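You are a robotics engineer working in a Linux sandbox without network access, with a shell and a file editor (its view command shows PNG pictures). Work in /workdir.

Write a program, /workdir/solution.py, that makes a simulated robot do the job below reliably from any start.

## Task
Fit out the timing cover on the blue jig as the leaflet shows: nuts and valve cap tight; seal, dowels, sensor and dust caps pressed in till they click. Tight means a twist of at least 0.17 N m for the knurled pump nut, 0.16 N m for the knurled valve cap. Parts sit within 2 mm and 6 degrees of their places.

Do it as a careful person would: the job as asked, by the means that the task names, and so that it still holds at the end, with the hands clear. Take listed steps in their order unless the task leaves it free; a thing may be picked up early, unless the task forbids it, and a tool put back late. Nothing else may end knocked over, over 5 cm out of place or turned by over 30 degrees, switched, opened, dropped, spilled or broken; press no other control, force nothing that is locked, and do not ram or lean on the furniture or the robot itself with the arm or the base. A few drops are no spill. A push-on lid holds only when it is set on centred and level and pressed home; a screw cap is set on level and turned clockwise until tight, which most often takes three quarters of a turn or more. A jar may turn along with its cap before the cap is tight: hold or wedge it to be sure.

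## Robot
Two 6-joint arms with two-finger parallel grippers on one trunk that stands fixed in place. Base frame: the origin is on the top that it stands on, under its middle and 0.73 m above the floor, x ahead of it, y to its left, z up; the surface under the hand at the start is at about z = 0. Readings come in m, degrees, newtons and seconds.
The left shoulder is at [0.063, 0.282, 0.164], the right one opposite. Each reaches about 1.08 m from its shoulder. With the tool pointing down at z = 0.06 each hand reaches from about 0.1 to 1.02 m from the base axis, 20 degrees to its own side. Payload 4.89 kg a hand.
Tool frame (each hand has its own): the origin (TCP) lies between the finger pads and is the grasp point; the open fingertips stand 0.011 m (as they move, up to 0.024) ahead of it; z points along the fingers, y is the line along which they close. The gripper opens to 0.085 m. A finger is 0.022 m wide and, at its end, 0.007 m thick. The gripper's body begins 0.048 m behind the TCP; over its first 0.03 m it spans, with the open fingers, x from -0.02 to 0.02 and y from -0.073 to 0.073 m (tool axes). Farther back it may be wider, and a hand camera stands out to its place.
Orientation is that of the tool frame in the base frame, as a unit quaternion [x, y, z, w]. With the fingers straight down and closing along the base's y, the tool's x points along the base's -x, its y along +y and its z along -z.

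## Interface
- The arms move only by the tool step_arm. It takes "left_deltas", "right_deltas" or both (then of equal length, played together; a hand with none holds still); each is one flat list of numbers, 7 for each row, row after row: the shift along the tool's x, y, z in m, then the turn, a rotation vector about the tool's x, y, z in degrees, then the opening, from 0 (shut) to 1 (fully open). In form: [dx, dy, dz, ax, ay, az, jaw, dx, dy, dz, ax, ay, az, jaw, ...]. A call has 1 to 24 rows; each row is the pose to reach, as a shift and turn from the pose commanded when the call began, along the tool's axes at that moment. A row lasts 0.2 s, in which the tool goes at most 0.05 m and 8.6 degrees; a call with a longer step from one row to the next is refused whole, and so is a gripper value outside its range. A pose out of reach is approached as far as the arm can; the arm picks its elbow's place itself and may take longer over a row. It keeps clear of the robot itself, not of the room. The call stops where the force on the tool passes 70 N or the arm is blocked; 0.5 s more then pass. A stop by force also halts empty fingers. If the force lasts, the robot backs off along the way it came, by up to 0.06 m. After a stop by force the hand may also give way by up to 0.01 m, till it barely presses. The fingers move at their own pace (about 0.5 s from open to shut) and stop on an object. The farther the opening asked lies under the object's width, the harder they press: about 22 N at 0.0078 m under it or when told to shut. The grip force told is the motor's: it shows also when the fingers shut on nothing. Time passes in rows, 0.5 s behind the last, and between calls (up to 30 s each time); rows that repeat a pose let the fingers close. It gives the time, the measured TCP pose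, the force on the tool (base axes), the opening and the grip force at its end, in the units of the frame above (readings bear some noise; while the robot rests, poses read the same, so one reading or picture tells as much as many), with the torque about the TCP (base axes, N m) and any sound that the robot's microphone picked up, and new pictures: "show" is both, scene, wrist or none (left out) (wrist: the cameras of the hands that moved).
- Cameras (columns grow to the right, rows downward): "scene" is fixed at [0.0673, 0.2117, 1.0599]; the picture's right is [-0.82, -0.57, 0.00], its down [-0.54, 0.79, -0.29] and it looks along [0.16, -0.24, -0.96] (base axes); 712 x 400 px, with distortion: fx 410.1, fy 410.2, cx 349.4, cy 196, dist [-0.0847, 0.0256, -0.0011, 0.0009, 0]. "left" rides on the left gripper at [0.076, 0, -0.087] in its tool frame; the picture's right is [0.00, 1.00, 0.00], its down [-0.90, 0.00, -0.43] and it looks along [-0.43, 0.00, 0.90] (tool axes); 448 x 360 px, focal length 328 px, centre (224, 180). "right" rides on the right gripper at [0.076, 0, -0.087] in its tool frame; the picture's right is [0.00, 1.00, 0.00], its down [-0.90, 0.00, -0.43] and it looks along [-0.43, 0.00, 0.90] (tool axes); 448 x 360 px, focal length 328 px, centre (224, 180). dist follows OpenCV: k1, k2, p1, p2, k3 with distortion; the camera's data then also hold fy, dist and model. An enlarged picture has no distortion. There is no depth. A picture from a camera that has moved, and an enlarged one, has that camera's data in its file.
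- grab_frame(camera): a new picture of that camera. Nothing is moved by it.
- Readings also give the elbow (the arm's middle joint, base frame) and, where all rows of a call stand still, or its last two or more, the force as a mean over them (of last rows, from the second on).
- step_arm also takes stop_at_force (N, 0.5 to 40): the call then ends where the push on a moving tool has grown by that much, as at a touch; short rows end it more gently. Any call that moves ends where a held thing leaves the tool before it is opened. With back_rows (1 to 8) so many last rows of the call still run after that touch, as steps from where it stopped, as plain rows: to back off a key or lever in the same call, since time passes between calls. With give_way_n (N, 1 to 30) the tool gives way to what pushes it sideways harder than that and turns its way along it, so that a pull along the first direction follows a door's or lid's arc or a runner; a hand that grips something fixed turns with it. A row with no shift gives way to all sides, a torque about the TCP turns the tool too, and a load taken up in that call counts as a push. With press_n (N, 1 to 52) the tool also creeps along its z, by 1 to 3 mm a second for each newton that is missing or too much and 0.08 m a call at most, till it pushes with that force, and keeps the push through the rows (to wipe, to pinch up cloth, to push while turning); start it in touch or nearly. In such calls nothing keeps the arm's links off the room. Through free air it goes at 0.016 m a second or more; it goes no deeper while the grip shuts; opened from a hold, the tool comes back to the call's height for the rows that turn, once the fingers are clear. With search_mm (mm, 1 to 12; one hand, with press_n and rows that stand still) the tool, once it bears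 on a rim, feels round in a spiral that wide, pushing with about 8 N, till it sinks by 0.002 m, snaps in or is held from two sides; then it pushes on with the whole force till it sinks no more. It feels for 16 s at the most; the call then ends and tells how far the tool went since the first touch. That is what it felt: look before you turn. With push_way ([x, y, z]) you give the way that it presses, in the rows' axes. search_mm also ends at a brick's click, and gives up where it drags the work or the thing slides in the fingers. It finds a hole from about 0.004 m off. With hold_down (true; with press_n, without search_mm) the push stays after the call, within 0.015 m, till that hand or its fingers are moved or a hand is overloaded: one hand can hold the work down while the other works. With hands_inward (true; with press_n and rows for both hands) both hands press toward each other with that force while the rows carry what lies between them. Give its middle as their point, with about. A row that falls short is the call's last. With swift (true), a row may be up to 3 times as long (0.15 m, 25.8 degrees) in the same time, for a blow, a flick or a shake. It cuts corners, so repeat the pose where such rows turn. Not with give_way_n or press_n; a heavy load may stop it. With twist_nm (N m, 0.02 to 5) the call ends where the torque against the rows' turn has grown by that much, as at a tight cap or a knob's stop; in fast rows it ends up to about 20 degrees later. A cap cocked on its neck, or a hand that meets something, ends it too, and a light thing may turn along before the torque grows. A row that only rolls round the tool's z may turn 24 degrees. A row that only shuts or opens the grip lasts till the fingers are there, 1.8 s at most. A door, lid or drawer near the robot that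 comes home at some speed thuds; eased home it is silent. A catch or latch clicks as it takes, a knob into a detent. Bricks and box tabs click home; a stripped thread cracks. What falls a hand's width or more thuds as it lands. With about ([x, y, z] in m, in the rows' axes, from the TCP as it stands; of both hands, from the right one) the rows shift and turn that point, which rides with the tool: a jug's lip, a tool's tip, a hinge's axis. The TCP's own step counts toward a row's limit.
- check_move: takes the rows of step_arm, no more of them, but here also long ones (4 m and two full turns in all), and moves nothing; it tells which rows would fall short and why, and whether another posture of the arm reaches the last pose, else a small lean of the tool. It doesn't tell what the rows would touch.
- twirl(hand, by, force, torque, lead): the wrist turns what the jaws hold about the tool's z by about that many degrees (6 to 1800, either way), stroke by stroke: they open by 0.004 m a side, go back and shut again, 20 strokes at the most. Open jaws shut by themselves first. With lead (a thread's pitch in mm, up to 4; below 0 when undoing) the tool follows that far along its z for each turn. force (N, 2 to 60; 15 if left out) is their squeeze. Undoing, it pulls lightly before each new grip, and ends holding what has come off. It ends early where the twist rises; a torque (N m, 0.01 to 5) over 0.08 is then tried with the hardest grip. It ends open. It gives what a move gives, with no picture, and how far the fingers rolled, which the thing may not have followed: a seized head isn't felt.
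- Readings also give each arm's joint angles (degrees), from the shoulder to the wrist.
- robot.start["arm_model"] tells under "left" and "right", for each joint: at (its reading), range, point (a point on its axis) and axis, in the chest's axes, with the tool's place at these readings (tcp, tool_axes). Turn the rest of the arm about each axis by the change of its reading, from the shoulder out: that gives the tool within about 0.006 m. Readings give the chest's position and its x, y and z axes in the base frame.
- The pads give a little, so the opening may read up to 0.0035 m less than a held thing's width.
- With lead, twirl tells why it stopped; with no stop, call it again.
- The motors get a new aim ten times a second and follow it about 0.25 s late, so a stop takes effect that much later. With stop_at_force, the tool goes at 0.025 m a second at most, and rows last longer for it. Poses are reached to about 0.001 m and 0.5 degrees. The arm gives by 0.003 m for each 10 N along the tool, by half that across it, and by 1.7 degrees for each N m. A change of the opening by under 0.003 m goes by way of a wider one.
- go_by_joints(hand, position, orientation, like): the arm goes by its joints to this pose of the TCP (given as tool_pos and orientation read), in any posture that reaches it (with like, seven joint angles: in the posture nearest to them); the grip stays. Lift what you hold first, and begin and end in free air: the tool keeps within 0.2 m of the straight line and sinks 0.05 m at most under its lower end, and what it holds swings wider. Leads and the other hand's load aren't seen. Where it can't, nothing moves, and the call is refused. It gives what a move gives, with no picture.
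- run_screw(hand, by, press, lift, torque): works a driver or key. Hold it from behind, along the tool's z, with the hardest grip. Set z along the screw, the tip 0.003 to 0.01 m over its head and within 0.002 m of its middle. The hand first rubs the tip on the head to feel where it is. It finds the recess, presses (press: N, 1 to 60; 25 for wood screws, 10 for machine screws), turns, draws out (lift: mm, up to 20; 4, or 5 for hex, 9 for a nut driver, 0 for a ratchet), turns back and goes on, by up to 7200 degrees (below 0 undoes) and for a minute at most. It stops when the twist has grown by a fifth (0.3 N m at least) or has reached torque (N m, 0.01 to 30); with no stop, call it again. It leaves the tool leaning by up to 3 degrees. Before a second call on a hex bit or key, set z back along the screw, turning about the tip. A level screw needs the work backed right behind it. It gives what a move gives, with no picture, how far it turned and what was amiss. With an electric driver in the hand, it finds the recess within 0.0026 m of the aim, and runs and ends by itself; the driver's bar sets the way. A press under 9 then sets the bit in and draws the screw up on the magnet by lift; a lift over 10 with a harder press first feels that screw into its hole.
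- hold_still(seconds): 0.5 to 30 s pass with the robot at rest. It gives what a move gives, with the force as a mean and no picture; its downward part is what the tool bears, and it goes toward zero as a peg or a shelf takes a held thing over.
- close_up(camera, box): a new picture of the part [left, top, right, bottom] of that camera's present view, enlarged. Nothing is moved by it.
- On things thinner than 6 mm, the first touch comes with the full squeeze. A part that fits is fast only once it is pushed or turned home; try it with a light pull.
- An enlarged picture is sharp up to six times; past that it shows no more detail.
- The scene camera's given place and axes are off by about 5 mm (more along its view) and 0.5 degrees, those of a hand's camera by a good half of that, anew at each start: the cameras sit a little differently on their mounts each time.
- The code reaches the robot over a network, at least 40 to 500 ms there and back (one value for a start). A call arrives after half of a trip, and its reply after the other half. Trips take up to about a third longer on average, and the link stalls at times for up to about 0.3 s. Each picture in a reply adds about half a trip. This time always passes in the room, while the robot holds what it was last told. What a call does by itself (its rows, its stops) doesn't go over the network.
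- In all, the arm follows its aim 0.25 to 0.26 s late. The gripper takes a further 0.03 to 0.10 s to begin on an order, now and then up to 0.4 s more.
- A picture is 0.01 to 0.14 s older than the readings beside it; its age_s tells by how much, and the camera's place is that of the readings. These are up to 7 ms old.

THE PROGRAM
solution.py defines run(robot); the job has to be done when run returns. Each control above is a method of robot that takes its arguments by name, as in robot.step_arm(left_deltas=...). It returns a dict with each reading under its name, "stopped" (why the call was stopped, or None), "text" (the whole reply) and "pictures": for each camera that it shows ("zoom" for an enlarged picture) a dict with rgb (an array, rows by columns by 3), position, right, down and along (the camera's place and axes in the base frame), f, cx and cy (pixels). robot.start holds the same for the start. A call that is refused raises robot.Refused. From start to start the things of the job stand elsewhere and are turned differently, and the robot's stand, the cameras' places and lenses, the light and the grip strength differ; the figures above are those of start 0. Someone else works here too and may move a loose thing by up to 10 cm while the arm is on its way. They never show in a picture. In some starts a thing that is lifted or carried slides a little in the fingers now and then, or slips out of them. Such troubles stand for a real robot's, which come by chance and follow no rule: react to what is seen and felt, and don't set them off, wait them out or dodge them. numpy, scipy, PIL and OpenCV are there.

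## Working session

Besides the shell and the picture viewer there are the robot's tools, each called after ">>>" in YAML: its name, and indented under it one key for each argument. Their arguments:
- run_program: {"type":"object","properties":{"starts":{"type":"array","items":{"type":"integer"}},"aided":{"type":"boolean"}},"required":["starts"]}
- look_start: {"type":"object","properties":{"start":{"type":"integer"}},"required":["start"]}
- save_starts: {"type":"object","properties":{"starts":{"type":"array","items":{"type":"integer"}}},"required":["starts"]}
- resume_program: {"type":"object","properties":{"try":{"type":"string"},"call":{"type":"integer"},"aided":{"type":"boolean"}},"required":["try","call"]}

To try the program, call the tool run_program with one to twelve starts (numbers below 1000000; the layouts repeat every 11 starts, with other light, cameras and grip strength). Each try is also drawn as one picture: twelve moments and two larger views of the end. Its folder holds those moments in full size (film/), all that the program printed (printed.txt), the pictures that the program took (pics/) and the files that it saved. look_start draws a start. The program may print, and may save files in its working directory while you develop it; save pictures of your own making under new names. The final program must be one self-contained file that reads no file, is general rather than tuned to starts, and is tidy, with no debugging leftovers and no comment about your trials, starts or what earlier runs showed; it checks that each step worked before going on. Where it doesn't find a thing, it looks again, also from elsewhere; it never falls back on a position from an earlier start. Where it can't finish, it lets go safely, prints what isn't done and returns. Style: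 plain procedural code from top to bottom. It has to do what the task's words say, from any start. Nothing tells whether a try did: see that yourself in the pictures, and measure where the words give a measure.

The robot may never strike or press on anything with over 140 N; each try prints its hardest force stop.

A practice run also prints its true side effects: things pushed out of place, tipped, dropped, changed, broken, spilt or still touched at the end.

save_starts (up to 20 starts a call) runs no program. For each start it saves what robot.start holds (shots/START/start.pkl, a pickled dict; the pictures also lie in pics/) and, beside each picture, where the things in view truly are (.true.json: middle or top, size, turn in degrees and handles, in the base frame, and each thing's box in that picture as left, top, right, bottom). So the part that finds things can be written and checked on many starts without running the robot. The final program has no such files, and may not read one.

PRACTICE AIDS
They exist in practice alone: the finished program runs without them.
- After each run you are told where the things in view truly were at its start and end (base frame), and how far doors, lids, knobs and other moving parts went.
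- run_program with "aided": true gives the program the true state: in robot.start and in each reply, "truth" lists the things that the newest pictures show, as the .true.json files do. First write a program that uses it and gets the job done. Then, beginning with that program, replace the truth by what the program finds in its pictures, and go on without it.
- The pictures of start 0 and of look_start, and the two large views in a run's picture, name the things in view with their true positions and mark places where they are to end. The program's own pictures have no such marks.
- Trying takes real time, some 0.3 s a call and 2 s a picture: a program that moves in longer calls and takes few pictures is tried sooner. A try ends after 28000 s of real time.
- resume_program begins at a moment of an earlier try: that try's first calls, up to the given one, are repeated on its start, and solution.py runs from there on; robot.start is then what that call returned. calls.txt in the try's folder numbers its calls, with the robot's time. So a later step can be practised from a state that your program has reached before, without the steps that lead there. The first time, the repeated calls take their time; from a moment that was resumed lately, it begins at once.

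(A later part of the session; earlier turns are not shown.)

```bash
cd /workdir && ls -la . src dev runs | head -100 && cat build.sh && cat src/10_head.py
```

```text
.:
total 120
drwxr-xr-x  9 agent agent  4096 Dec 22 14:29 .
drwxr-xr-x 22 root  root   4096 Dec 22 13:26 ..
drwx------  3 agent agent  4096 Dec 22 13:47 .config
-rwxr-xr-x  1 agent agent   246 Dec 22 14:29 build.sh
drwxr-xr-x  2 agent agent  4096 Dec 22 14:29 dev
drwxr-xr-x  2 agent agent  4096 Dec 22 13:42 pics
drwxr-xr-x 24 agent agent  4096 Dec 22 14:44 runs
drwxr-xr-x 22 agent agent  4096 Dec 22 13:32 shots
-rw-r--r--  1 agent agent 80962 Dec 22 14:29 solution.py
drwxr-xr-x  2 agent agent  4096 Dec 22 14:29 src
drwxr-xr-x  3 agent agent  4096 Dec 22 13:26 start0

dev:
total 92
drwxr-xr-x 2 agent agent 4096 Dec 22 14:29 .
drwxr-xr-x 9 agent agent 4096 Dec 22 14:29 ..
-rw-r--r-- 1 agent agent 1902 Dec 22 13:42 ba0.py
-rw-r--r-- 1 agent agent 2160 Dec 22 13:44 ba1.npy
-rw-r--r-- 1 agent agent 3918 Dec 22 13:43 ba1.py
-rw-r--r-- 1 agent agent 2926 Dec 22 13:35 collect1.py
-rw-r--r-- 1 agent agent 3410 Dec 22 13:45 collect2.py
-rw-r--r-- 1 agent agent 2437 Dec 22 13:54 collect3.py
-rw-r--r-- 1 agent agent 2636 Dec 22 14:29 fake.py
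-rw-r--r-- 1 agent agent  176 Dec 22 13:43 he17.npy
-rw-r--r-- 1 agent agent  176 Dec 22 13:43 he9.npy
-rw-r--r-- 1 agent agent 2410 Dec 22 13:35 kin.py
-rw-r--r-- 1 agent agent 1138 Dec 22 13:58 layouts.py
-rw-r--r-- 1 agent agent 1966 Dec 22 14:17 lib.py
-rw-r--r-- 1 agent agent  386 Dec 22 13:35 rec.py
-rw-r--r-- 1 agent agent 1489 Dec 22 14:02 t1.py
-rw-r--r-- 1 agent agent 1648 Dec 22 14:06 t2.py
-rw-r--r-- 1 agent agent 1545 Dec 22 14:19 t3.py
-rw-r--r-- 1 agent agent  965 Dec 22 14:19 t4.py
-rw-r--r-- 1 agent agent 1072 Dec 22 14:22 t5.py
-rw-r--r-- 1 agent agent 1619 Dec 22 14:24 t6.py
-rw-r--r-- 1 agent agent 4010 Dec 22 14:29 trace.py
-rw-r--r-- 1 agent agent 1373 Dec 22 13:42 util.py

runs:
total 96
drwxr-xr-x 24 agent agent 4096 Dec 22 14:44 .
drwxr-xr-x  9 agent agent 4096 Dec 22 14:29 ..
drwxr-xr-x  4 agent agent 4096 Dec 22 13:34 002_start2
drwxr-xr-x  4 agent agent 4096 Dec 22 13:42 003_start17
drwxr-xr-x  4 agent agent 4096 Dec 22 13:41 003_start9
drwxr-xr-x  4 agent agent 4096 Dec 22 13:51 004_start0
drwxr-xr-x  4 agent agent 4096 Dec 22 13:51 004_start1
drwxr-xr-x  4 agent agent 4096 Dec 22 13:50 004_start10
drwxr-xr-x  4 agent agent 4096 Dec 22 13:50 004_start3
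drwxr-xr-x  4 agent agent 4096 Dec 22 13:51 004_start4
drwxr-xr-x  4 agent agent 4096 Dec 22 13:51 004_start5
drwxr-xr-x  4 agent agent 4096 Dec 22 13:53 005_start17
drwxr-xr-x  4 agent agent 4096 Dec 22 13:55 006_start17
drwxr-xr-x  4 agent agent 4096 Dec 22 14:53 007_start22
drwxr-xr-x  4 agent agent 4096 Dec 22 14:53 007_start23
drwxr-xr-x  4 agent agent 4096 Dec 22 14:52 007_start24
drwxr-xr-x  4 agent agent 4096 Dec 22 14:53 007_start25
drwxr-xr-x  4 agent agent 4096 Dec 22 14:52 007_start26
drwxr-xr-x  4 agent agent 4096 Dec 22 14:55 007_start27
drwxr-xr-x  4 agent agent 4096 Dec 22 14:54 007_start28
drwxr-xr-x  4 agent agent 4096 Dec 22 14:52 007_start29
drwxr-xr-x  4 agent agent 4096 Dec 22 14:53 007_start30
drwxr-xr-x  4 agent agent 4096 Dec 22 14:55 007_start31
drwxr-xr-x  4 agent agent 4096 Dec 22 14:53 007_start32

src:
total 96
drwxr-xr-x 2 agent agent  4096 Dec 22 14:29 .
drwxr-xr-x 9 agent agent  4096 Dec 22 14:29 ..
-rw-r--r-- 1 agent agent 17555 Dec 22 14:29 10_head.py
-rw-r--r-- 1 agent agent 11631 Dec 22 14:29 20_motion.py
-rw-r--r-- 1 agent agent 28752 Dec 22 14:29 30_vision.py
-rw-r--r-- 1 agent agent 11186 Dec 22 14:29 40_looking.py
-rw-r--r-- 1 agent agent  6780 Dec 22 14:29 50_planning.py
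-rw-r--r-- 1 agent agent  1048 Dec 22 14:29 60_job.py
#!/bin/sh
# build.sh [dev [extra.py]] : joins src into solution.py
cd /workdir
cat src/[0-9]*.py > solution.py
[ "$1" = dev ] && cat dev/trace.py $2 >> solution.py
python -c "import ast;ast.parse(open('solution.py').read())" && wc -l solution.py
"""Fits out the timing cover on the blue jig, in the order of its leaflet.

The hand cameras find the jig and are calibrated on the cover's own features. Each part is then found by its shape
and colour, stood upright if need be, carried to its seat, set in, pressed or screwed home, and checked.
Poses are 4 x 4 matrices in the base frame, in metres; the tables of dimensions are in millimetres.
"""
import functools
import itertools
import math

import cv2
import numpy as np
from scipy import ndimage
from scipy.spatial.distance import cdist
from scipy.spatial.transform import Rotation

MM = 0.001
X, Y, Z = np.eye(3)

# The robot. The figures are those of the right arm; the left one is its mirror image.
HANDS = ("right", "left")
MIRROR = {"right": np.eye(4), "left": np.diag([1.0, -1.0, 1.0, 1.0])}
ARM_BASE = np.array([0.06, -0.42, 0])
LINKS = np.array([  # length, overhang before and beyond, radius
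    (0.164, -0.02, 0, 0.066), (0.138, 0, 0.02, 0.06), (0.425, 0, 0, 0.052), (0.131, 0.01, -0.02, 0.056),
    (0.392, 0, 0, 0.04), (0.127, 0.02, 0, 0.041), (0.1, 0.02, 0, 0.041), (0.242, 0.02, -0.1, 0.041)])
JOINT_RANGE = np.radians([(-150, 150), (-55, 100), (14, 161), (-60, 268), (25, 155), (-170, 170)])
PARKED = np.radians([-80, -15, 100, 85, 90, 0])
POST = np.array([(0, 0, 0.02, 0.055), (0, 0, 0.07, 0.05), (0, 0, 0.12, 0.05)]
                + [(-0.04 - 0.015 * k, 0, 0.12 + 0.05 * k, 0.04) for k in range(12)])
FEET = [(60, -420, 20, 76), (60, 420, 20, 76), (0, 0, 50, 50)]  # x, y, top, radius
FINGER = [(0.011, 0.007, 0, 0.006), (0.011, 0.014, 0.006, 0.038), (0.02, 0.032, 0.038, 0.058)]  # half width, thickness,
HAND_BOXES = [((-0.02, 0.02), (-0.07, 0.07), (-0.095, -0.05)), ((-0.038, 0.038), (-0.038, 0.038), (-0.1, -0.065)),
              ((0.04, 0.1), (-0.025, 0.025), (-0.125, -0.075)), ((-0.055, -0.03), (-0.025, 0.025), (-0.125, -0.085))]
FULL_WIDTH, BODY_MARGIN, MAX_ROWS = 0.085, 0.01, 24
DOWN = np.diag([-1.0, 1.0, -1.0, 1.0])
MOUNT = np.array([[0, -0.90283, -0.43, 0.0764], [1, 0, 0, 0], [0, -0.43, 0.90283, -0.0866], [0, 0, 0, 1]])
FOCAL, PICTURE = 327.7, np.array([448, 360])

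# The work station, measured from the point of the bench under the cover's crank bore.
JIG = [(-162, -207), (182, -207), (182, 173), (-162, 173)]
COVER = [(170, 3), (170, -17), (129, -26), (69, -103), (58, -152), (-21, -198), (-55, -198), (-75, -168),
         (-90, -99), (-130, -99), (-152, -55), (-152, -10), (-116, 7), (-68, 67), (-39, 117), (-36, 157)]
BOLT_BOSSES = [(158, -7), (118, -19), (88, -60), (57, -98), (-34, -185), (-61, -168), (-83, -89), (-122, -86),
               (-108, -4), (-57, 58), (-26, 139), (30, 94), (98, 45), (-98, -50)]
BOSSES = [(x, y, 40.6, 8.7, 4.05) for x, y in BOLT_BOSSES] + [  # x, y, top, outer radius, inner radius
    (0, 0, 42.2, 50, 42.5), (0, -142, 43.2, 34, 27.3), (-130, -30, 51, 12.6, 10.4), (108, 22, 51, 12.9, 8.8),
    (99, -36, 50.7, 11.1, 6.3), (2, 112, 50.7, 11.1, 6.3), (52, -76, 50.8, 12, 7.4), (-102, -82, 50.8, 12, 7.4)]
STUMPS = [(47, -145, 43, 9.5), (-30, -108, 43, 9.5), (47, -145, 63.5, 3), (-30, -108, 63.5, 3),  # x, y, top, radius
          (32, 60, 42.5, 7.5), (-32, 60, 42.5, 7.5), (32, 60, 59, 3.5), (-32, 60, 59, 3.5), (-130, -30, 41, 17),
          (-95, -12, 34, 10), (76, 88, 34, 6.5), (104, -75, 34, 6.5), (-58, 100, 34, 6.5), (-92, -142, 34, 6.5),
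          (-144, -189, 14, 7), (-144, 155, 14, 7), (164, -189, 14, 7), (164, 155, 14, 7)]
HOLLOWS = [(0, 0, 32, 42), (0, 0, 12, 33), (0, -142, 25, 27), (-130, -30, 20, 10)]  # x, y, floor, radius
RIBS = [[(-43, -76), (-41, -178)], [(-61, -71), (-64, -160)], [(-71, -60), (-138, -69)], [(85, 5), (150, 3)]]
JIG_TOP, COVER_FLOOR, COVER_TOP, RIB_TOP, DISH_RADIUS = 12, 17, 40.6, 37, 84
LEAFLET_FOOT, LEAFLET_RUN, LEAFLET_TOP, LEAFLET_SIDES, WALL = 190, 135, 270, (-235, 201), 390
BENCH_SIDES, BENCH_DEPTH = (-525, 560), (-340, 270)
BOARD, BOARD_TOP = [(-140, -80), (140, -80), (140, 80), (-140, 80)], 15
CALIBRATION_VIEWS = [(70, -20, -130, 25), (-70, -40, -50, 42), (10, -100, 20, 25), (0, 50, 70, 42),  # x, y, roll, pitch
                     (-50, -70, 140, 25)]

# Maps of the bench have rows along x and columns along y.
MAP_CORNER, MAP_SIZE = np.array([-0.3, -1.4]), np.array([1.3, 2.8])

# Colours as ranges of ln(red / green), ln(green / blue) and ln(brightness / that of the bench).
COLOURS = {
    "red": [(0.55, 9), (-0.2, 0.3), (-9, 9)],
    "brown": [(0.22, 0.9), (0.02, 0.45), (-9, 9)],
    "yellow": [(0.08, 0.55), (0.45, 9), (-9, 9)],
    "green": [(-9, -0.18), (0.12, 9), (-9, 9)],
    "blue": [(-9, -0.18), (-9, -0.36), (-9, 9)],
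    "pale blue": [(-9, -0.07), (-9, -0.13), (-9, 9)],
    "black": [(-0.15, 0.15), (-0.2, 0.15), (-9, -0.4)],
    "steel": [(-0.12, 0.1), (-0.15, 0.1), (-1.1, 9)],
}
GREYS = ("black", "steel")

# How like a part a sighting must be to be worth a closer look, to be believed after one, and to leave no doubt.
LIKELY, PROVEN, SURE = 0.5, 0.6, 0.78

# The parts, each with its foot at z = 0.
#   profile: its turned outline (radius, z), from the foot up the outside
#   band:    width, lowest and highest z of the stretch that the fingers hold
#   tips:    where the fingertips should end when they come from above
#   travel:  how far it goes in after it has met the mouth of its seat
#   drop:    how much of that it may go by itself, where the fingers cannot follow
#   fix:     how it is made fast
PARTS = {
    "crank seal": dict(
        colour="brown", band=(49, 10.5, 30), tips=12, travel=10, drop=0, fix="press",
        profile=[(22, 0), (40.5, 0), (41.5, 1), (41.5, 9.2), (40.7, 10), (24.5, 10), (24.5, 30), (22, 30), (22, 0)]),
    "chain guide": dict(
        colour="yellow", band=(24.7, 0, 14), tips=3, travel=16, drop=3, fix="lay",
        plate=[(-43.7, -12.4), (43.7, -12.4), (46.2, -5), (40.8, 1.9), (31.2, 7), (16.8, 11.1), (0, 12.3),
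               (-16.8, 11.1), (-31.2, 7), (-40.8, 1.9), (-46.2, -5)],
        thickness=14, holes=[(32, -3.4, 4.4), (-32, -3.4, 4.4)], repeat=360, azimuths=(0, 180), reversible=True),
    "pump liner": dict(
        colour="steel", band=(53.2, 1, 17), tips=9.5, travel=18, drop=12, fix="lay", reversible=True,
        profile=[(22, 0), (25.6, 0), (26.6, 1), (26.6, 17), (25.6, 18), (22, 18), (21, 17), (21, 1), (22, 0)]),
    "pump rotor": dict(
        colour="steel", band=(13.8, 18, 42), tips=24, travel=18, drop=0, fix="lay",
        plate=[((18.3 - 1.7 * math.cos(9 * a)) * math.cos(a), (18.3 - 1.7 * math.cos(9 * a)) * math.sin(a))
               for a in np.radians(np.arange(0, 360, 4))],
        thickness=17.5, repeat=40, profile=[(8, 17.5), (6.9, 17.5), (6.9, 42), (4.9, 44), (0, 44)]),
    "pump flange": dict(
        colour="steel", band=(25, 5.5, 17.5), tips=6.5, travel=26, drop=0, fix="lay",
        plate=[(55.6, -0.2), (52.3, 4.3), (19.1, 26.3), (10, 30.9), (-30, 43.1), (-35.3, 41.3), (-38.6, 36.8),
               (-38.6, 31.2), (-30.9, -10), (-26.3, -19.1), (-19.1, -26.3), (-10, -30.9), (0, -32.5), (10, -30.9),
               (19.1, -27.4), (52.3, -10.3), (55.6, -5.8)],
        thickness=5, holes=[(47, -3, 3.8), (-30, 34, 3.8)], repeat=360,
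        profile=[(13.5, 5), (12.5, 5), (12.5, 17.5), (12, 18), (8.4, 18), (7.6, 17.2), (7.6, 0), (8.6, 0)]),
    "pump nut": dict(
        colour="yellow", band=(25, 14.5, 25.2), tips=12, travel=15, drop=0, fix="screw", torque=0.17,
        profile=[(3.4, 0), (6.4, 0), (7, 0.6), (7, 14), (11.8, 14), (12.5, 14.7), (12.5, 25.2), (11.6, 26),
                 (3.9, 26), (3.4, 25.4), (3.4, 0)]),
    "valve piston": dict(
        colour="steel", band=(8.4, 11, 41), tips=30, travel=31, drop=8, fix="lay",
        profile=[(0, 0), (8.5, 0), (9.5, 1), (9.5, 10), (8.6, 11), (4.2, 11), (4.2, 40.6), (2.9, 42), (0, 42)]),
    "valve spring": dict(
        colour="green", band=(15.4, 1, 27), tips=18, travel=31, drop=14, fix="lay", reversible=True,
        profile=[(5.6, 0), (7, 0), (7.6, 0.8), (7.6, 27.2), (7, 28), (5.6, 28), (5.6, 0)]),
    "valve cap": dict(
        colour="black", band=(35.6, 1, 24), tips=8, travel=10, drop=0, fix="screw", torque=0.16,
        profile=[(0, 22), (13.4, 22), (13.4, 0), (17, 0), (17.8, 0.8), (17.8, 20.5), (17.4, 23.8), (16.4, 25),
                 (0, 25)]),
    "dowel": dict(
        colour="blue", band=(11.6, 1, 24.4), tips=12.5, travel=10, drop=0, fix="press",
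        profile=[(0, 0), (4.8, 0), (5.8, 1), (5.8, 24.4), (4.2, 26), (0, 26)]),
    "crank sensor": dict(
        colour="black", band=(19.6, 15, 33), tips=16.5, travel=10, drop=0, fix="press",
        profile=[(0, 0), (6.8, 0), (7.8, 1), (7.8, 10), (11.7, 10), (12.3, 10.6), (12.3, 14.4), (11.7, 15),
                 (9.8, 15), (9.8, 33), (7.8, 35), (5.8, 35), (5.8, 42.3), (5.1, 43), (0, 43)]),
    "dust cap": dict(
        colour="red", band=(21, 9.6, 21), tips=10.8, travel=9, drop=0, fix="press",
        profile=[(0, 0), (5.9, 0), (6.9, 1), (6.9, 9), (9.9, 9), (10.5, 9.6), (10.5, 21), (9.5, 22), (0, 22)]),
}

# The leaflet's steps: each part, the place of its foot on the cover, and the parts that must be in before it.
STEPS = [
    ("crank seal", (0, 0, 32), ()),
    ("chain guide", (0, 63.4, 42.5), ()),
    ("pump liner", (0, -142, 25), ()),
    ("pump rotor", (0, -142, 25), ("pump liner",)),
    ("pump flange", (0, -142, 43), ("pump rotor",)),
    ("pump nut", (47, -145, 48), ("pump flange",)),
    ("pump nut", (-30, -108, 48), ("pump flange",)),
    ("valve piston", (-130, -30, 20), ()),
    ("valve spring", (-130, -30, 31), ("valve piston",)),
    ("valve cap", (-130, -30, 41), ("valve spring",)),
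    ("dowel", (99, -36, 41), ()),
    ("dowel", (2, 112, 41), ()),
    ("crank sensor", (108, 22, 41), ()),
    ("dust cap", (52, -76, 42), ()),
    ("dust cap", (-102, -82, 42), ()),
]


# ---------------------------------------------------------------------------------------------------- geometry

def unit(vectors):
    vectors = np.asarray(vectors, float)
    return vectors / (np.linalg.norm(vectors, axis=-1, keepdims=True) + 1e-12)


def shift(offset):
    pose = np.eye(4)
    pose[:3, 3] = offset
    return pose


def spin(rotation_vector):
    pose = np.eye(4)
    pose[:3, :3] = cv2.Rodrigues(np.asarray(rotation_vector, float))[0]
    return pose


def turn(axis, degrees):
    return spin(unit(axis) * math.radians(degrees))


def inverse(pose):
    return np.linalg.inv(pose)


def moved(pose, points):
    return np.asarray(points) @ pose[:3, :3].T + pose[:3, 3]


def rotation_of(pose):
    return Rotation.from_matrix(pose[:3, :3]).as_rotvec()


def about(point, motion):
    return shift(point) @ motion @ shift(-np.asarray(point))


def angle_between(a, b):
    return math.degrees(math.acos(np.clip(unit(a) @ unit(b), -1, 1)))


def swing(a, b):
    """The shortest turn that takes direction a to direction b."""
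    axis = np.cross(a, b)
    return turn(axis if np.linalg.norm(axis) > 1e-9 else Y, angle_between(a, b))


def distance(a, b):
    return float(np.linalg.norm(np.asarray(a) - b))


def level_points(outline, z):
    """Points in metres from an outline and a height in millimetres."""
    return np.column_stack([outline, np.full(len(outline), z)]) * MM


def circle(x, y, radius, count=48):
    angles = np.arange(count) * 2 * math.pi / count
    return np.column_stack([x + radius * np.cos(angles), y + radius * np.sin(angles)])


def subdivided(outline, spacing):
    corners = np.array(outline, float)
    return np.vstack([np.linspace(a, b, math.ceil(distance(a, b) / spacing), endpoint=False)
                      for a, b in zip(corners, np.roll(corners, -1, axis=0))])


# ------------------------------------------------------------------------------------------------ part shapes

def skins_of(part):
    """The part's surfaces, each a stack of closed rings of points."""
    skins = []
    if "plate" in part:
        plate, top = subdivided(part["plate"], 3), part["thickness"]
        skins.append([level_points(plate * size, z) for size, z in ((0, 0), (1, 0), (1, top), (0, top))])
        for x, y, r in part.get("holes", ()):
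            skins.append([level_points(circle(x, y, r + lip, 24), z) for lip, z in ((1, top), (0, top), (0, 0), (1, 0))])
    if "profile" in part:
        profile = part["profile"]
        profile = profile + profile[1:2] if profile[0] == profile[-1] else profile
        skins.append([level_points(circle(0, 0, r), z) for r, z in profile])
    return [np.array(skin) for skin in skins]


def edges_of(skin):
    """Short pieces of a skin's edges; each row holds the middle, the run and the normals of the two faces."""
    ahead = np.roll(skin, -1, axis=1)
    normals = unit(np.cross(ahead[:-1] - skin[1:], ahead[1:] - skin[:-1]))
    rows = [np.stack([(skin + ahead)[1:-1] / 2, (ahead - skin)[1:-1], normals[:-1], normals[1:]], 2).reshape(-1, 4, 3)]
    for low, high, normal in zip(skin, skin[1:], normals):
        count = math.ceil(abs(high[0, 2] - low[0, 2]) / (1.5 * MM))
        for k in range(count):
            run = (high - low) / count
            rows.append(np.stack([low + (k + 0.5) * run, run, normal, np.roll(normal, 1, axis=0)], 1))
    return np.vstack(rows)


@functools.cache
def shape_of(name):
    """The part's edges, its solid as voxels, and points on its surface with their normals."""
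    skins, grain = skins_of(PARTS[name]), 0.5 * MM
    corners = np.vstack([skin.reshape(-1, 3) for skin in skins])
    low, high = corners.min(0) - 3.5 * grain, corners.max(0) + 4 * grain
    solid = np.zeros(np.ceil((high - low) / grain).astype(int), bool)
    for k, skin in itertools.product(range(solid.shape[2]), skins):
        z = low[2] + k * grain
        for a, b in zip(skin, skin[1:]):
            if (a[0, 2] < z) != (b[0, 2] < z):
                ring = (a + (b - a) * (z - a[0, 2]) / (b[0, 2] - a[0, 2]) - low) / grain
                layer = np.zeros(solid.shape[:2], np.uint8)
                solid[:, :, k] ^= cv2.fillPoly(layer, [np.int32(ring[:, 1::-1] * 16)], 1, shift=4) > 0
    core = ndimage.binary_erosion(solid)
    crust = np.random.default_rng(0).permutation(np.argwhere(solid & ~core))
    slopes = np.stack(np.gradient(ndimage.gaussian_filter(solid.astype(np.float32), 1)), -1)
    edges = np.vstack([edges_of(skin) for skin in skins])
    height = corners[:, 2].max()
    return dict(edges=edges, creases=(edges[:, 2] * edges[:, 3]).sum(1) < 0.8, core=core, low=low, grain=grain,
                surface=low + crust * grain, normals=-unit(slopes[tuple(crust.T)]), height=height,
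                middle=Z * height / 2, radius=np.linalg.norm(corners - Z * height / 2, axis=1).max())


def is_inside(shape, points):
    index = np.clip(np.rint((points - shape["low"]) / shape["grain"]).astype(int), 0, np.array(shape["core"].shape) - 1)
    return shape["core"][index[..., 0], index[..., 1], index[..., 2]]


def is_exposed(shape, points, eye):
    """Which points of a part the part itself does not hide from an eye in its own frame."""
    steps = np.arange(1.0 * MM, 2 * shape["radius"], 1.2 * MM)
    return ~is_inside(shape, points[:, None] + unit(eye - points)[:, None] * steps[:, None]).any(1)


def middle_of(name, pose):
    return moved(pose, shape_of(name)["middle"])


# ------------------------------------------------------------------------------------------------- height maps

def cells_of(points, cell=MM):
    index = ((np.asarray(points)[..., :2] - MAP_CORNER) / cell + 0.5).astype(int)
    index = np.clip(index, 0, np.rint(MAP_SIZE / cell).astype(int) - 1)
    return index[..., 0], index[..., 1]


def blank_map(cell=MM):
    return np.zeros(np.rint(MAP_SIZE / cell).astype(int), np.float32)


def map_points(heights, cell):
    rows, columns = np.indices(heights.shape)
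    return np.stack([MAP_CORNER[0] + rows * cell, MAP_CORNER[1] + columns * cell, heights], -1)


def paint(heights, pose, outline, top):
    rows, columns = cells_of(moved(pose, level_points(outline, 0)))
    cv2.fillPoly(heights, [np.column_stack([columns, rows]).astype(np.int32)], top * MM)


def ground_map(cover, boards):
    """Heights of all that is not a part: boards, jig, cover, leaflet, wall and the stations to either side."""
    heights = blank_map()
    for board in boards:
        paint(heights, board, BOARD, BOARD_TOP)
    paint(heights, cover, JIG, JIG_TOP)
    paint(heights, cover, COVER, COVER_TOP)
    heights[cv2.erode(heights, np.ones((11, 11))) > COVER_FLOOR * MM] = COVER_FLOOR * MM
    for outline in RIBS + [circle(0, 0, DISH_RADIUS)]:
        paint(heights, cover, outline, RIB_TOP)
    for x, y, top, radius, *_ in sorted(BOSSES + STUMPS, key=lambda boss: boss[2]) + HOLLOWS:
        paint(heights, cover, circle(x, y, radius), top)
    for x, y, top, radius in FEET:
        paint(heights, np.eye(4), circle(x, y, radius), top)
    x, y, _ = np.moveaxis(moved(inverse(cover), map_points(heights, MM)) / MM, -1, 0)
    beyond = (y < BENCH_SIDES[0] - 20) | (y > BENCH_SIDES[1] + 100)
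    sloped = (x > LEAFLET_FOOT) & (beyond | (y > LEAFLET_SIDES[0]) & (y < LEAFLET_SIDES[1]))
    heights[sloped] = np.minimum((x[sloped] - LEAFLET_FOOT) / LEAFLET_RUN, 1) * LEAFLET_TOP * MM + 12 * MM
    heights[beyond] = np.maximum(heights[beyond], np.where(abs(y[beyond]) > 720, 0.12, 0.045))
    heights[x > WALL] = 2.0
    return heights


def with_parts(heights, parts):
    heights = heights.copy()
    for part in parts:
        points = moved(part["pose"], shape_of(part["name"])["surface"])
        np.maximum.at(heights, cells_of(points), points[:, 2].astype(np.float32))
    return heights


def gap_under(heights, points):
    return float((points[..., 2] - heights[cells_of(points)]).min())
```

```bash
cd /workdir && cat src/20_motion.py
```

```text
# ---------------------------------------------------------------------------------------------------- the arms

@functools.cache
def link_balls():
    """Balls that enclose an arm: how far each lies along every link, its radius, and the link that it is on."""
    balls = []
    for link, (length, before, beyond, radius) in enumerate(LINKS):
        for along in np.linspace(-before, length + beyond, math.ceil((before + length + beyond) / 0.045) + 1):
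            balls.append(np.r_[LINKS[:link, 0], along, np.zeros(len(LINKS) - link - 1), radius, link])
    return np.array(balls)


def arm_at(hand, joints):
    """The tool's pose at some joint angles, and the arm as balls (x, y, z, radius, link)."""
    ahead = np.array([math.cos(joints[0]), math.sin(joints[0]), 0])
    aside = np.array([-ahead[1], ahead[0], 0])
    upper, fore, wrist, under = (math.sin(angle) * ahead + math.cos(angle) * Z
                                 for angle in np.cumsum([joints[1], joints[2], math.pi / 2 - joints[3], math.pi / 2]))
    z = math.sin(joints[4]) * under + math.cos(joints[4]) * aside
    across = math.cos(joints[4]) * under - math.sin(joints[4]) * aside
    x = -math.cos(joints[5]) * wrist - math.sin(joints[5]) * across
    y = math.sin(joints[5]) * wrist - math.cos(joints[5]) * across
    runs = np.array([Z, aside, upper, -aside, fore, aside, wrist, z])
    tool = np.eye(4)
    tool[:3] = np.column_stack([x, y, z, ARM_BASE + LINKS[:, 0] @ runs])
    centres = moved(MIRROR[hand], ARM_BASE + link_balls()[:, :-2] @ runs)
    return MIRROR[hand] @ tool @ MIRROR[hand], np.hstack([centres, link_balls()[:, -2:]])


def joints_for(hand, tool):
    """The joint angles that put the tool at a pose, elbow up; None where it is out of reach."""
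    height, inward, upper, outward, fore, aside, wrist, length = LINKS[:, 0]
    x, _, z, place = (MIRROR[hand] @ tool @ MIRROR[hand])[:3].T
    centre = place - length * z - ARM_BASE - height * Z
    sine = (inward - outward + aside) / max(math.hypot(*centre[:2]), MM)
    if sine > 0.93:
        return None
    heading = math.atan2(centre[1], centre[0]) - math.asin(sine)
    ahead = np.array([math.cos(heading), math.sin(heading), 0])
    dip = math.atan2(-z @ ahead, -z[2])
    run = math.cos(dip) * ahead - math.sin(dip) * Z
    out, up = (centre - wrist * run) @ ahead, centre[2] - wrist * run[2]
    cosine = (out ** 2 + up ** 2 - upper ** 2 - fore ** 2) / (2 * upper * fore)
    if abs(cosine) > 1:
        return None
    elbow = math.acos(cosine)
    shoulder = math.atan2(out, up) - math.atan2(fore * math.sin(elbow), upper + fore * cosine)
    return np.array([heading, shoulder, elbow, (shoulder + elbow - dip + 1.3) % (2 * math.pi) - 1.3,
                     math.acos(np.clip(z[1] * ahead[0] - z[0] * ahead[1], -1, 1)),
                     math.atan2(np.linalg.det([run, z, x]), -run @ x)])


def tips_ahead(width):
    """How far the fingertips stand ahead of the tool's origin at an opening."""
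    return math.sqrt(0.057 ** 2 - (width / 2 - 0.006) ** 2) - 0.033


def finger_boxes(width):
    """The fingers as boxes in the tool's frame, from the tips back."""
    pad, tips = width / 2, tips_ahead(width)
    return [((-half, half), (side * pad, side * (pad + thickness)), (tips - far, tips - near))
            for half, thickness, near, far in FINGER for side in (1, -1)]


@functools.cache
def hand_points(width):
    """Points all over the gripper and its camera, in the tool's frame; they lie closest on the fingers' ends."""
    clouds = []
    for k, box in enumerate(finger_boxes(width) + HAND_BOXES):
        spacing = (2.5 if k < 2 else 4 if k < 4 else 14) * MM
        grid = np.stack(np.meshgrid(*[np.linspace(a, b, math.ceil(abs(b - a) / spacing) + 1) for a, b in box]), -1)
        clouds.append(grid[~ndimage.binary_erosion(np.ones(grid.shape[:3]))])
    return np.vstack(clouds)


def other_hand(hand):
    return HANDS[1 - HANDS.index(hand)]


def body_beside(job, hand):
    """The robot without one arm, as balls."""
    tool, balls = arm_at(other_hand(hand), job["joints"][other_hand(hand)])
    gripper = [np.r_[moved(tool, -back * Z), radius] for back, radius in ((0.1, 0.11), (0.02, 0.08))]
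    return np.vstack([POST, balls[:, :4], gripper])


def fits_body(job, hand, tool, points):
    """Whether the arm reaches a pose without it, or points that ride with the tool, meeting the robot itself."""
    joints = joints_for(hand, tool)
    if joints is None or (joints < JOINT_RANGE[:, 0]).any() or (joints > JOINT_RANGE[:, 1]).any():
        return False
    arm, body = arm_at(hand, joints)[1], body_beside(job, hand)
    riding = np.column_stack([moved(tool, points[::5]), np.zeros(len(points[::5]))])
    pairs = [(arm, body), (riding, body), (riding, arm[arm[:, 4] <= 4]), (arm[arm[:, 4] >= 5], arm[arm[:, 4] <= 2])]
    return all((cdist(a[:, :3], b[:, :3]) - a[:, 3:4] - b[:, 3]).min() > BODY_MARGIN for a, b in pairs)


def is_clear(job, hand, tool, points, heights):
    """Whether the arm can stand at a pose with nothing of it, or of the points, in the height map or the robot."""
    if gap_under(heights, moved(tool, points)) < 0 or not fits_body(job, hand, tool, points):
        return False
    arm = arm_at(hand, joints_for(hand, tool))[1]
    arm = arm[arm[:, 4] >= 3][:-1]
    skin = unit(np.vstack([-Z, level_points(circle(0, 0, 1, 6), 0), level_points(circle(0, 0, 1, 6), -1)]))
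    return gap_under(job["airspace"], arm[:, None, :3] + arm[:, None, 3:4] * skin) > 0


# ------------------------------------------------------------------------------------------------------- moving

def call(job, control, **arguments):
    """Uses one of the robot's controls and takes note of the readings that it gives."""
    return noted(job, getattr(job["robot"], control)(**arguments))


def noted(job, reply):
    for hand in HANDS:
        if f"{hand}_tool_pos" in reply:
            attitude = spin(Rotation.from_quat(reply[f"{hand}_orientation"]).as_rotvec())
            job["tool"][hand] = shift(reply[f"{hand}_tool_pos"]) @ attitude
            job["joints"][hand] = np.radians(np.delete(reply[f"{hand}_joint angles"], 2))
            job["width"][hand] = reply[f"{hand}_gripper_width"]
    return reply


def straight(start, end, step=0.02):
    """Poses along the straight way between two poses, without the first."""
    twist = rotation_of(inverse(start) @ end)
    count = math.ceil(max(distance(start[:3, 3], end[:3, 3]), 0.35 * np.linalg.norm(twist), 1e-6) / step)
    return [shift((end - start)[:3, 3] * k / count) @ start @ spin(twist * k / count) for k in range(1, count + 1)]


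def effort(a, b):
    """Roughly the seconds that it takes to go from some joint angles to others."""
    return float(np.linalg.norm((a - b) * (1.6, 1.6, 1.2, 0.8, 1.0, 0.8)))


def by_joints(hand, stops):
    """Poses along the way through some sets of joint angles, without the first."""
    return [arm_at(hand, joints)[0] for a, b in zip(stops, stops[1:])
            for joints in np.linspace(a, b, math.ceil(effort(a, b) / 0.05) + 1)[1:]]


def rows_for(job, hand, poses):
    rows, back = [], inverse(job["tool"][hand])
    for pose in poses:
        rows.append(np.r_[(back @ pose)[:3, 3], np.degrees(rotation_of(back @ pose)), job["jaw"][hand] / FULL_WIDTH])
    return np.array(rows)


def can_follow(job, hand, poses):
    """Whether the robot agrees that it can go through some poses."""
    rows = rows_for(job, hand, poses[::-math.ceil(len(poses) / MAX_ROWS)][::-1])
    return "fall short" not in call(job, "check_move", **{f"{hand}_deltas": rows.ravel().tolist()})["text"]


def play(job, hand, poses, **options):
    """Goes through poses in one call, a row for each."""
    return call(job, "step_arm", **{f"{hand}_deltas": rows_for(job, hand, poses).ravel().tolist()}, **options)


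def follow(job, hand, path, pace):
    """Goes along a path at a pace in metres a row, easing off at its ends and corners; False if it was stopped."""
    poses = [job["tool"][hand]]
    for pose in path:
        poses += straight(poses[-1], pose, 4 * MM)
    moves = np.array([np.r_[(b - a)[:3, 3], 0.35 * rotation_of(b @ inverse(a))] for a, b in zip(poses, poses[1:])])
    lengths = np.linalg.norm(moves.reshape(-1, 2, 3), axis=2).max(1)
    way = np.r_[0, np.cumsum(lengths)]
    corners = way[np.r_[True, (unit(moves[1:]) * unit(moves[:-1])).sum(1) < 0.8, True]]
    clock = np.r_[0, np.cumsum(lengths / np.minimum(abs(way[1:, None] - corners).min(1) + 0.02, pace))]
    rows = [poses[k] for k in np.searchsorted(clock, np.arange(1, clock[-1]))] + [poses[-1]] * 2
    while rows:
        far = np.linalg.norm(rows_for(job, hand, rows[:MAX_ROWS])[:, 3:6], axis=1) > 150
        count = int(far.argmax()) if far.any() else len(far)
        if play(job, hand, rows[:count], swift=pace > 0.04)["stopped"]:
            return False
        rows = rows[count:]
    return True


def riding_points(job, hand):
    """Points on the gripper and on what it holds, in the tool's frame."""
    held = job["held"][hand]
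    points = hand_points(round(max(job["width"][hand], job["jaw"][hand]), 3))
    return np.vstack([points, moved(held["pose"], shape_of(held["name"])["surface"][:200])]) if held else points


def ways_out(job, hand, tool, points):
    """Short straight ways from a pose into free air: none at all, upward, backward, or back toward the robot."""
    offsets = [0 * Z, 0.05 * Z, -0.06 * tool[:3, 2], 0.12 * Z, -0.12 * tool[:3, 2], 0.06 * (Z - X), 0.2 * Z]
    for offset in offsets:
        path = [tool] + straight(tool, shift(offset) @ tool)
        clear = [is_clear(job, hand, pose, points, job["airspace"]) for pose in path]
        if clear[-1] and clear == sorted(clear):
            yield path


def route(job, hand, goal, onward=()):
    """A path through free air to a goal from which the arm can go onward through some poses; None if there is none."""
    points = riding_points(job, hand)
    if not is_clear(job, hand, goal, points, job["airspace"]):
        return None
    outs, ins = (list(ways_out(job, hand, pose, points)) for pose in (job["tool"][hand], goal))
    plans = []
    for way_out, way_in in itertools.product(outs, ins):
        a, b = joints_for(hand, way_out[-1]), joints_for(hand, way_in[-1])
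        high = [np.r_[joints[0], PARKED[1:5], joints[5]] for joints in (a, (a + b) / 2, b)]
        for stops in ([a, b], [a, (a + b + high[1]) / 3, b], [a, high[1], b], [a, high[0], high[2], b]):
            cost = sum(map(effort, stops, stops[1:])) + 0.1 * (len(way_out) + len(way_in))
            plans.append((cost, way_out[1:], stops, way_in[-2::-1]))
    refusals = 0
    for _, way_out, stops, way_in in sorted(plans, key=lambda plan: plan[0]):
        path = by_joints(hand, stops)
        if refusals < 4 and all(is_clear(job, hand, pose, points, job["airspace"]) for pose in path):
            path = way_out + path + way_in + [goal]
            if can_follow(job, hand, path + list(onward)):
                return path
            refusals += 1
    return None


def travel(job, hand, goal, onward=()):
    """Goes to a pose through free air, more slowly with a part in hand; False if it did not get there."""
    path = route(job, hand, goal, onward)
    return path is not None and follow(job, hand, path, 0.038 if job["held"][hand] else 0.09)


def park(job, hand):
    """Swings an arm out to its side, where it is in nobody's way."""
    if effort(job["joints"][hand], PARKED) > 0.1:
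        travel(job, hand, arm_at(hand, PARKED)[0])


def set_jaw(job, hand, width):
    job["jaw"][hand] = min(max(width, 0), FULL_WIDTH)
    return play(job, hand, [job["tool"][hand]] * 2)
```

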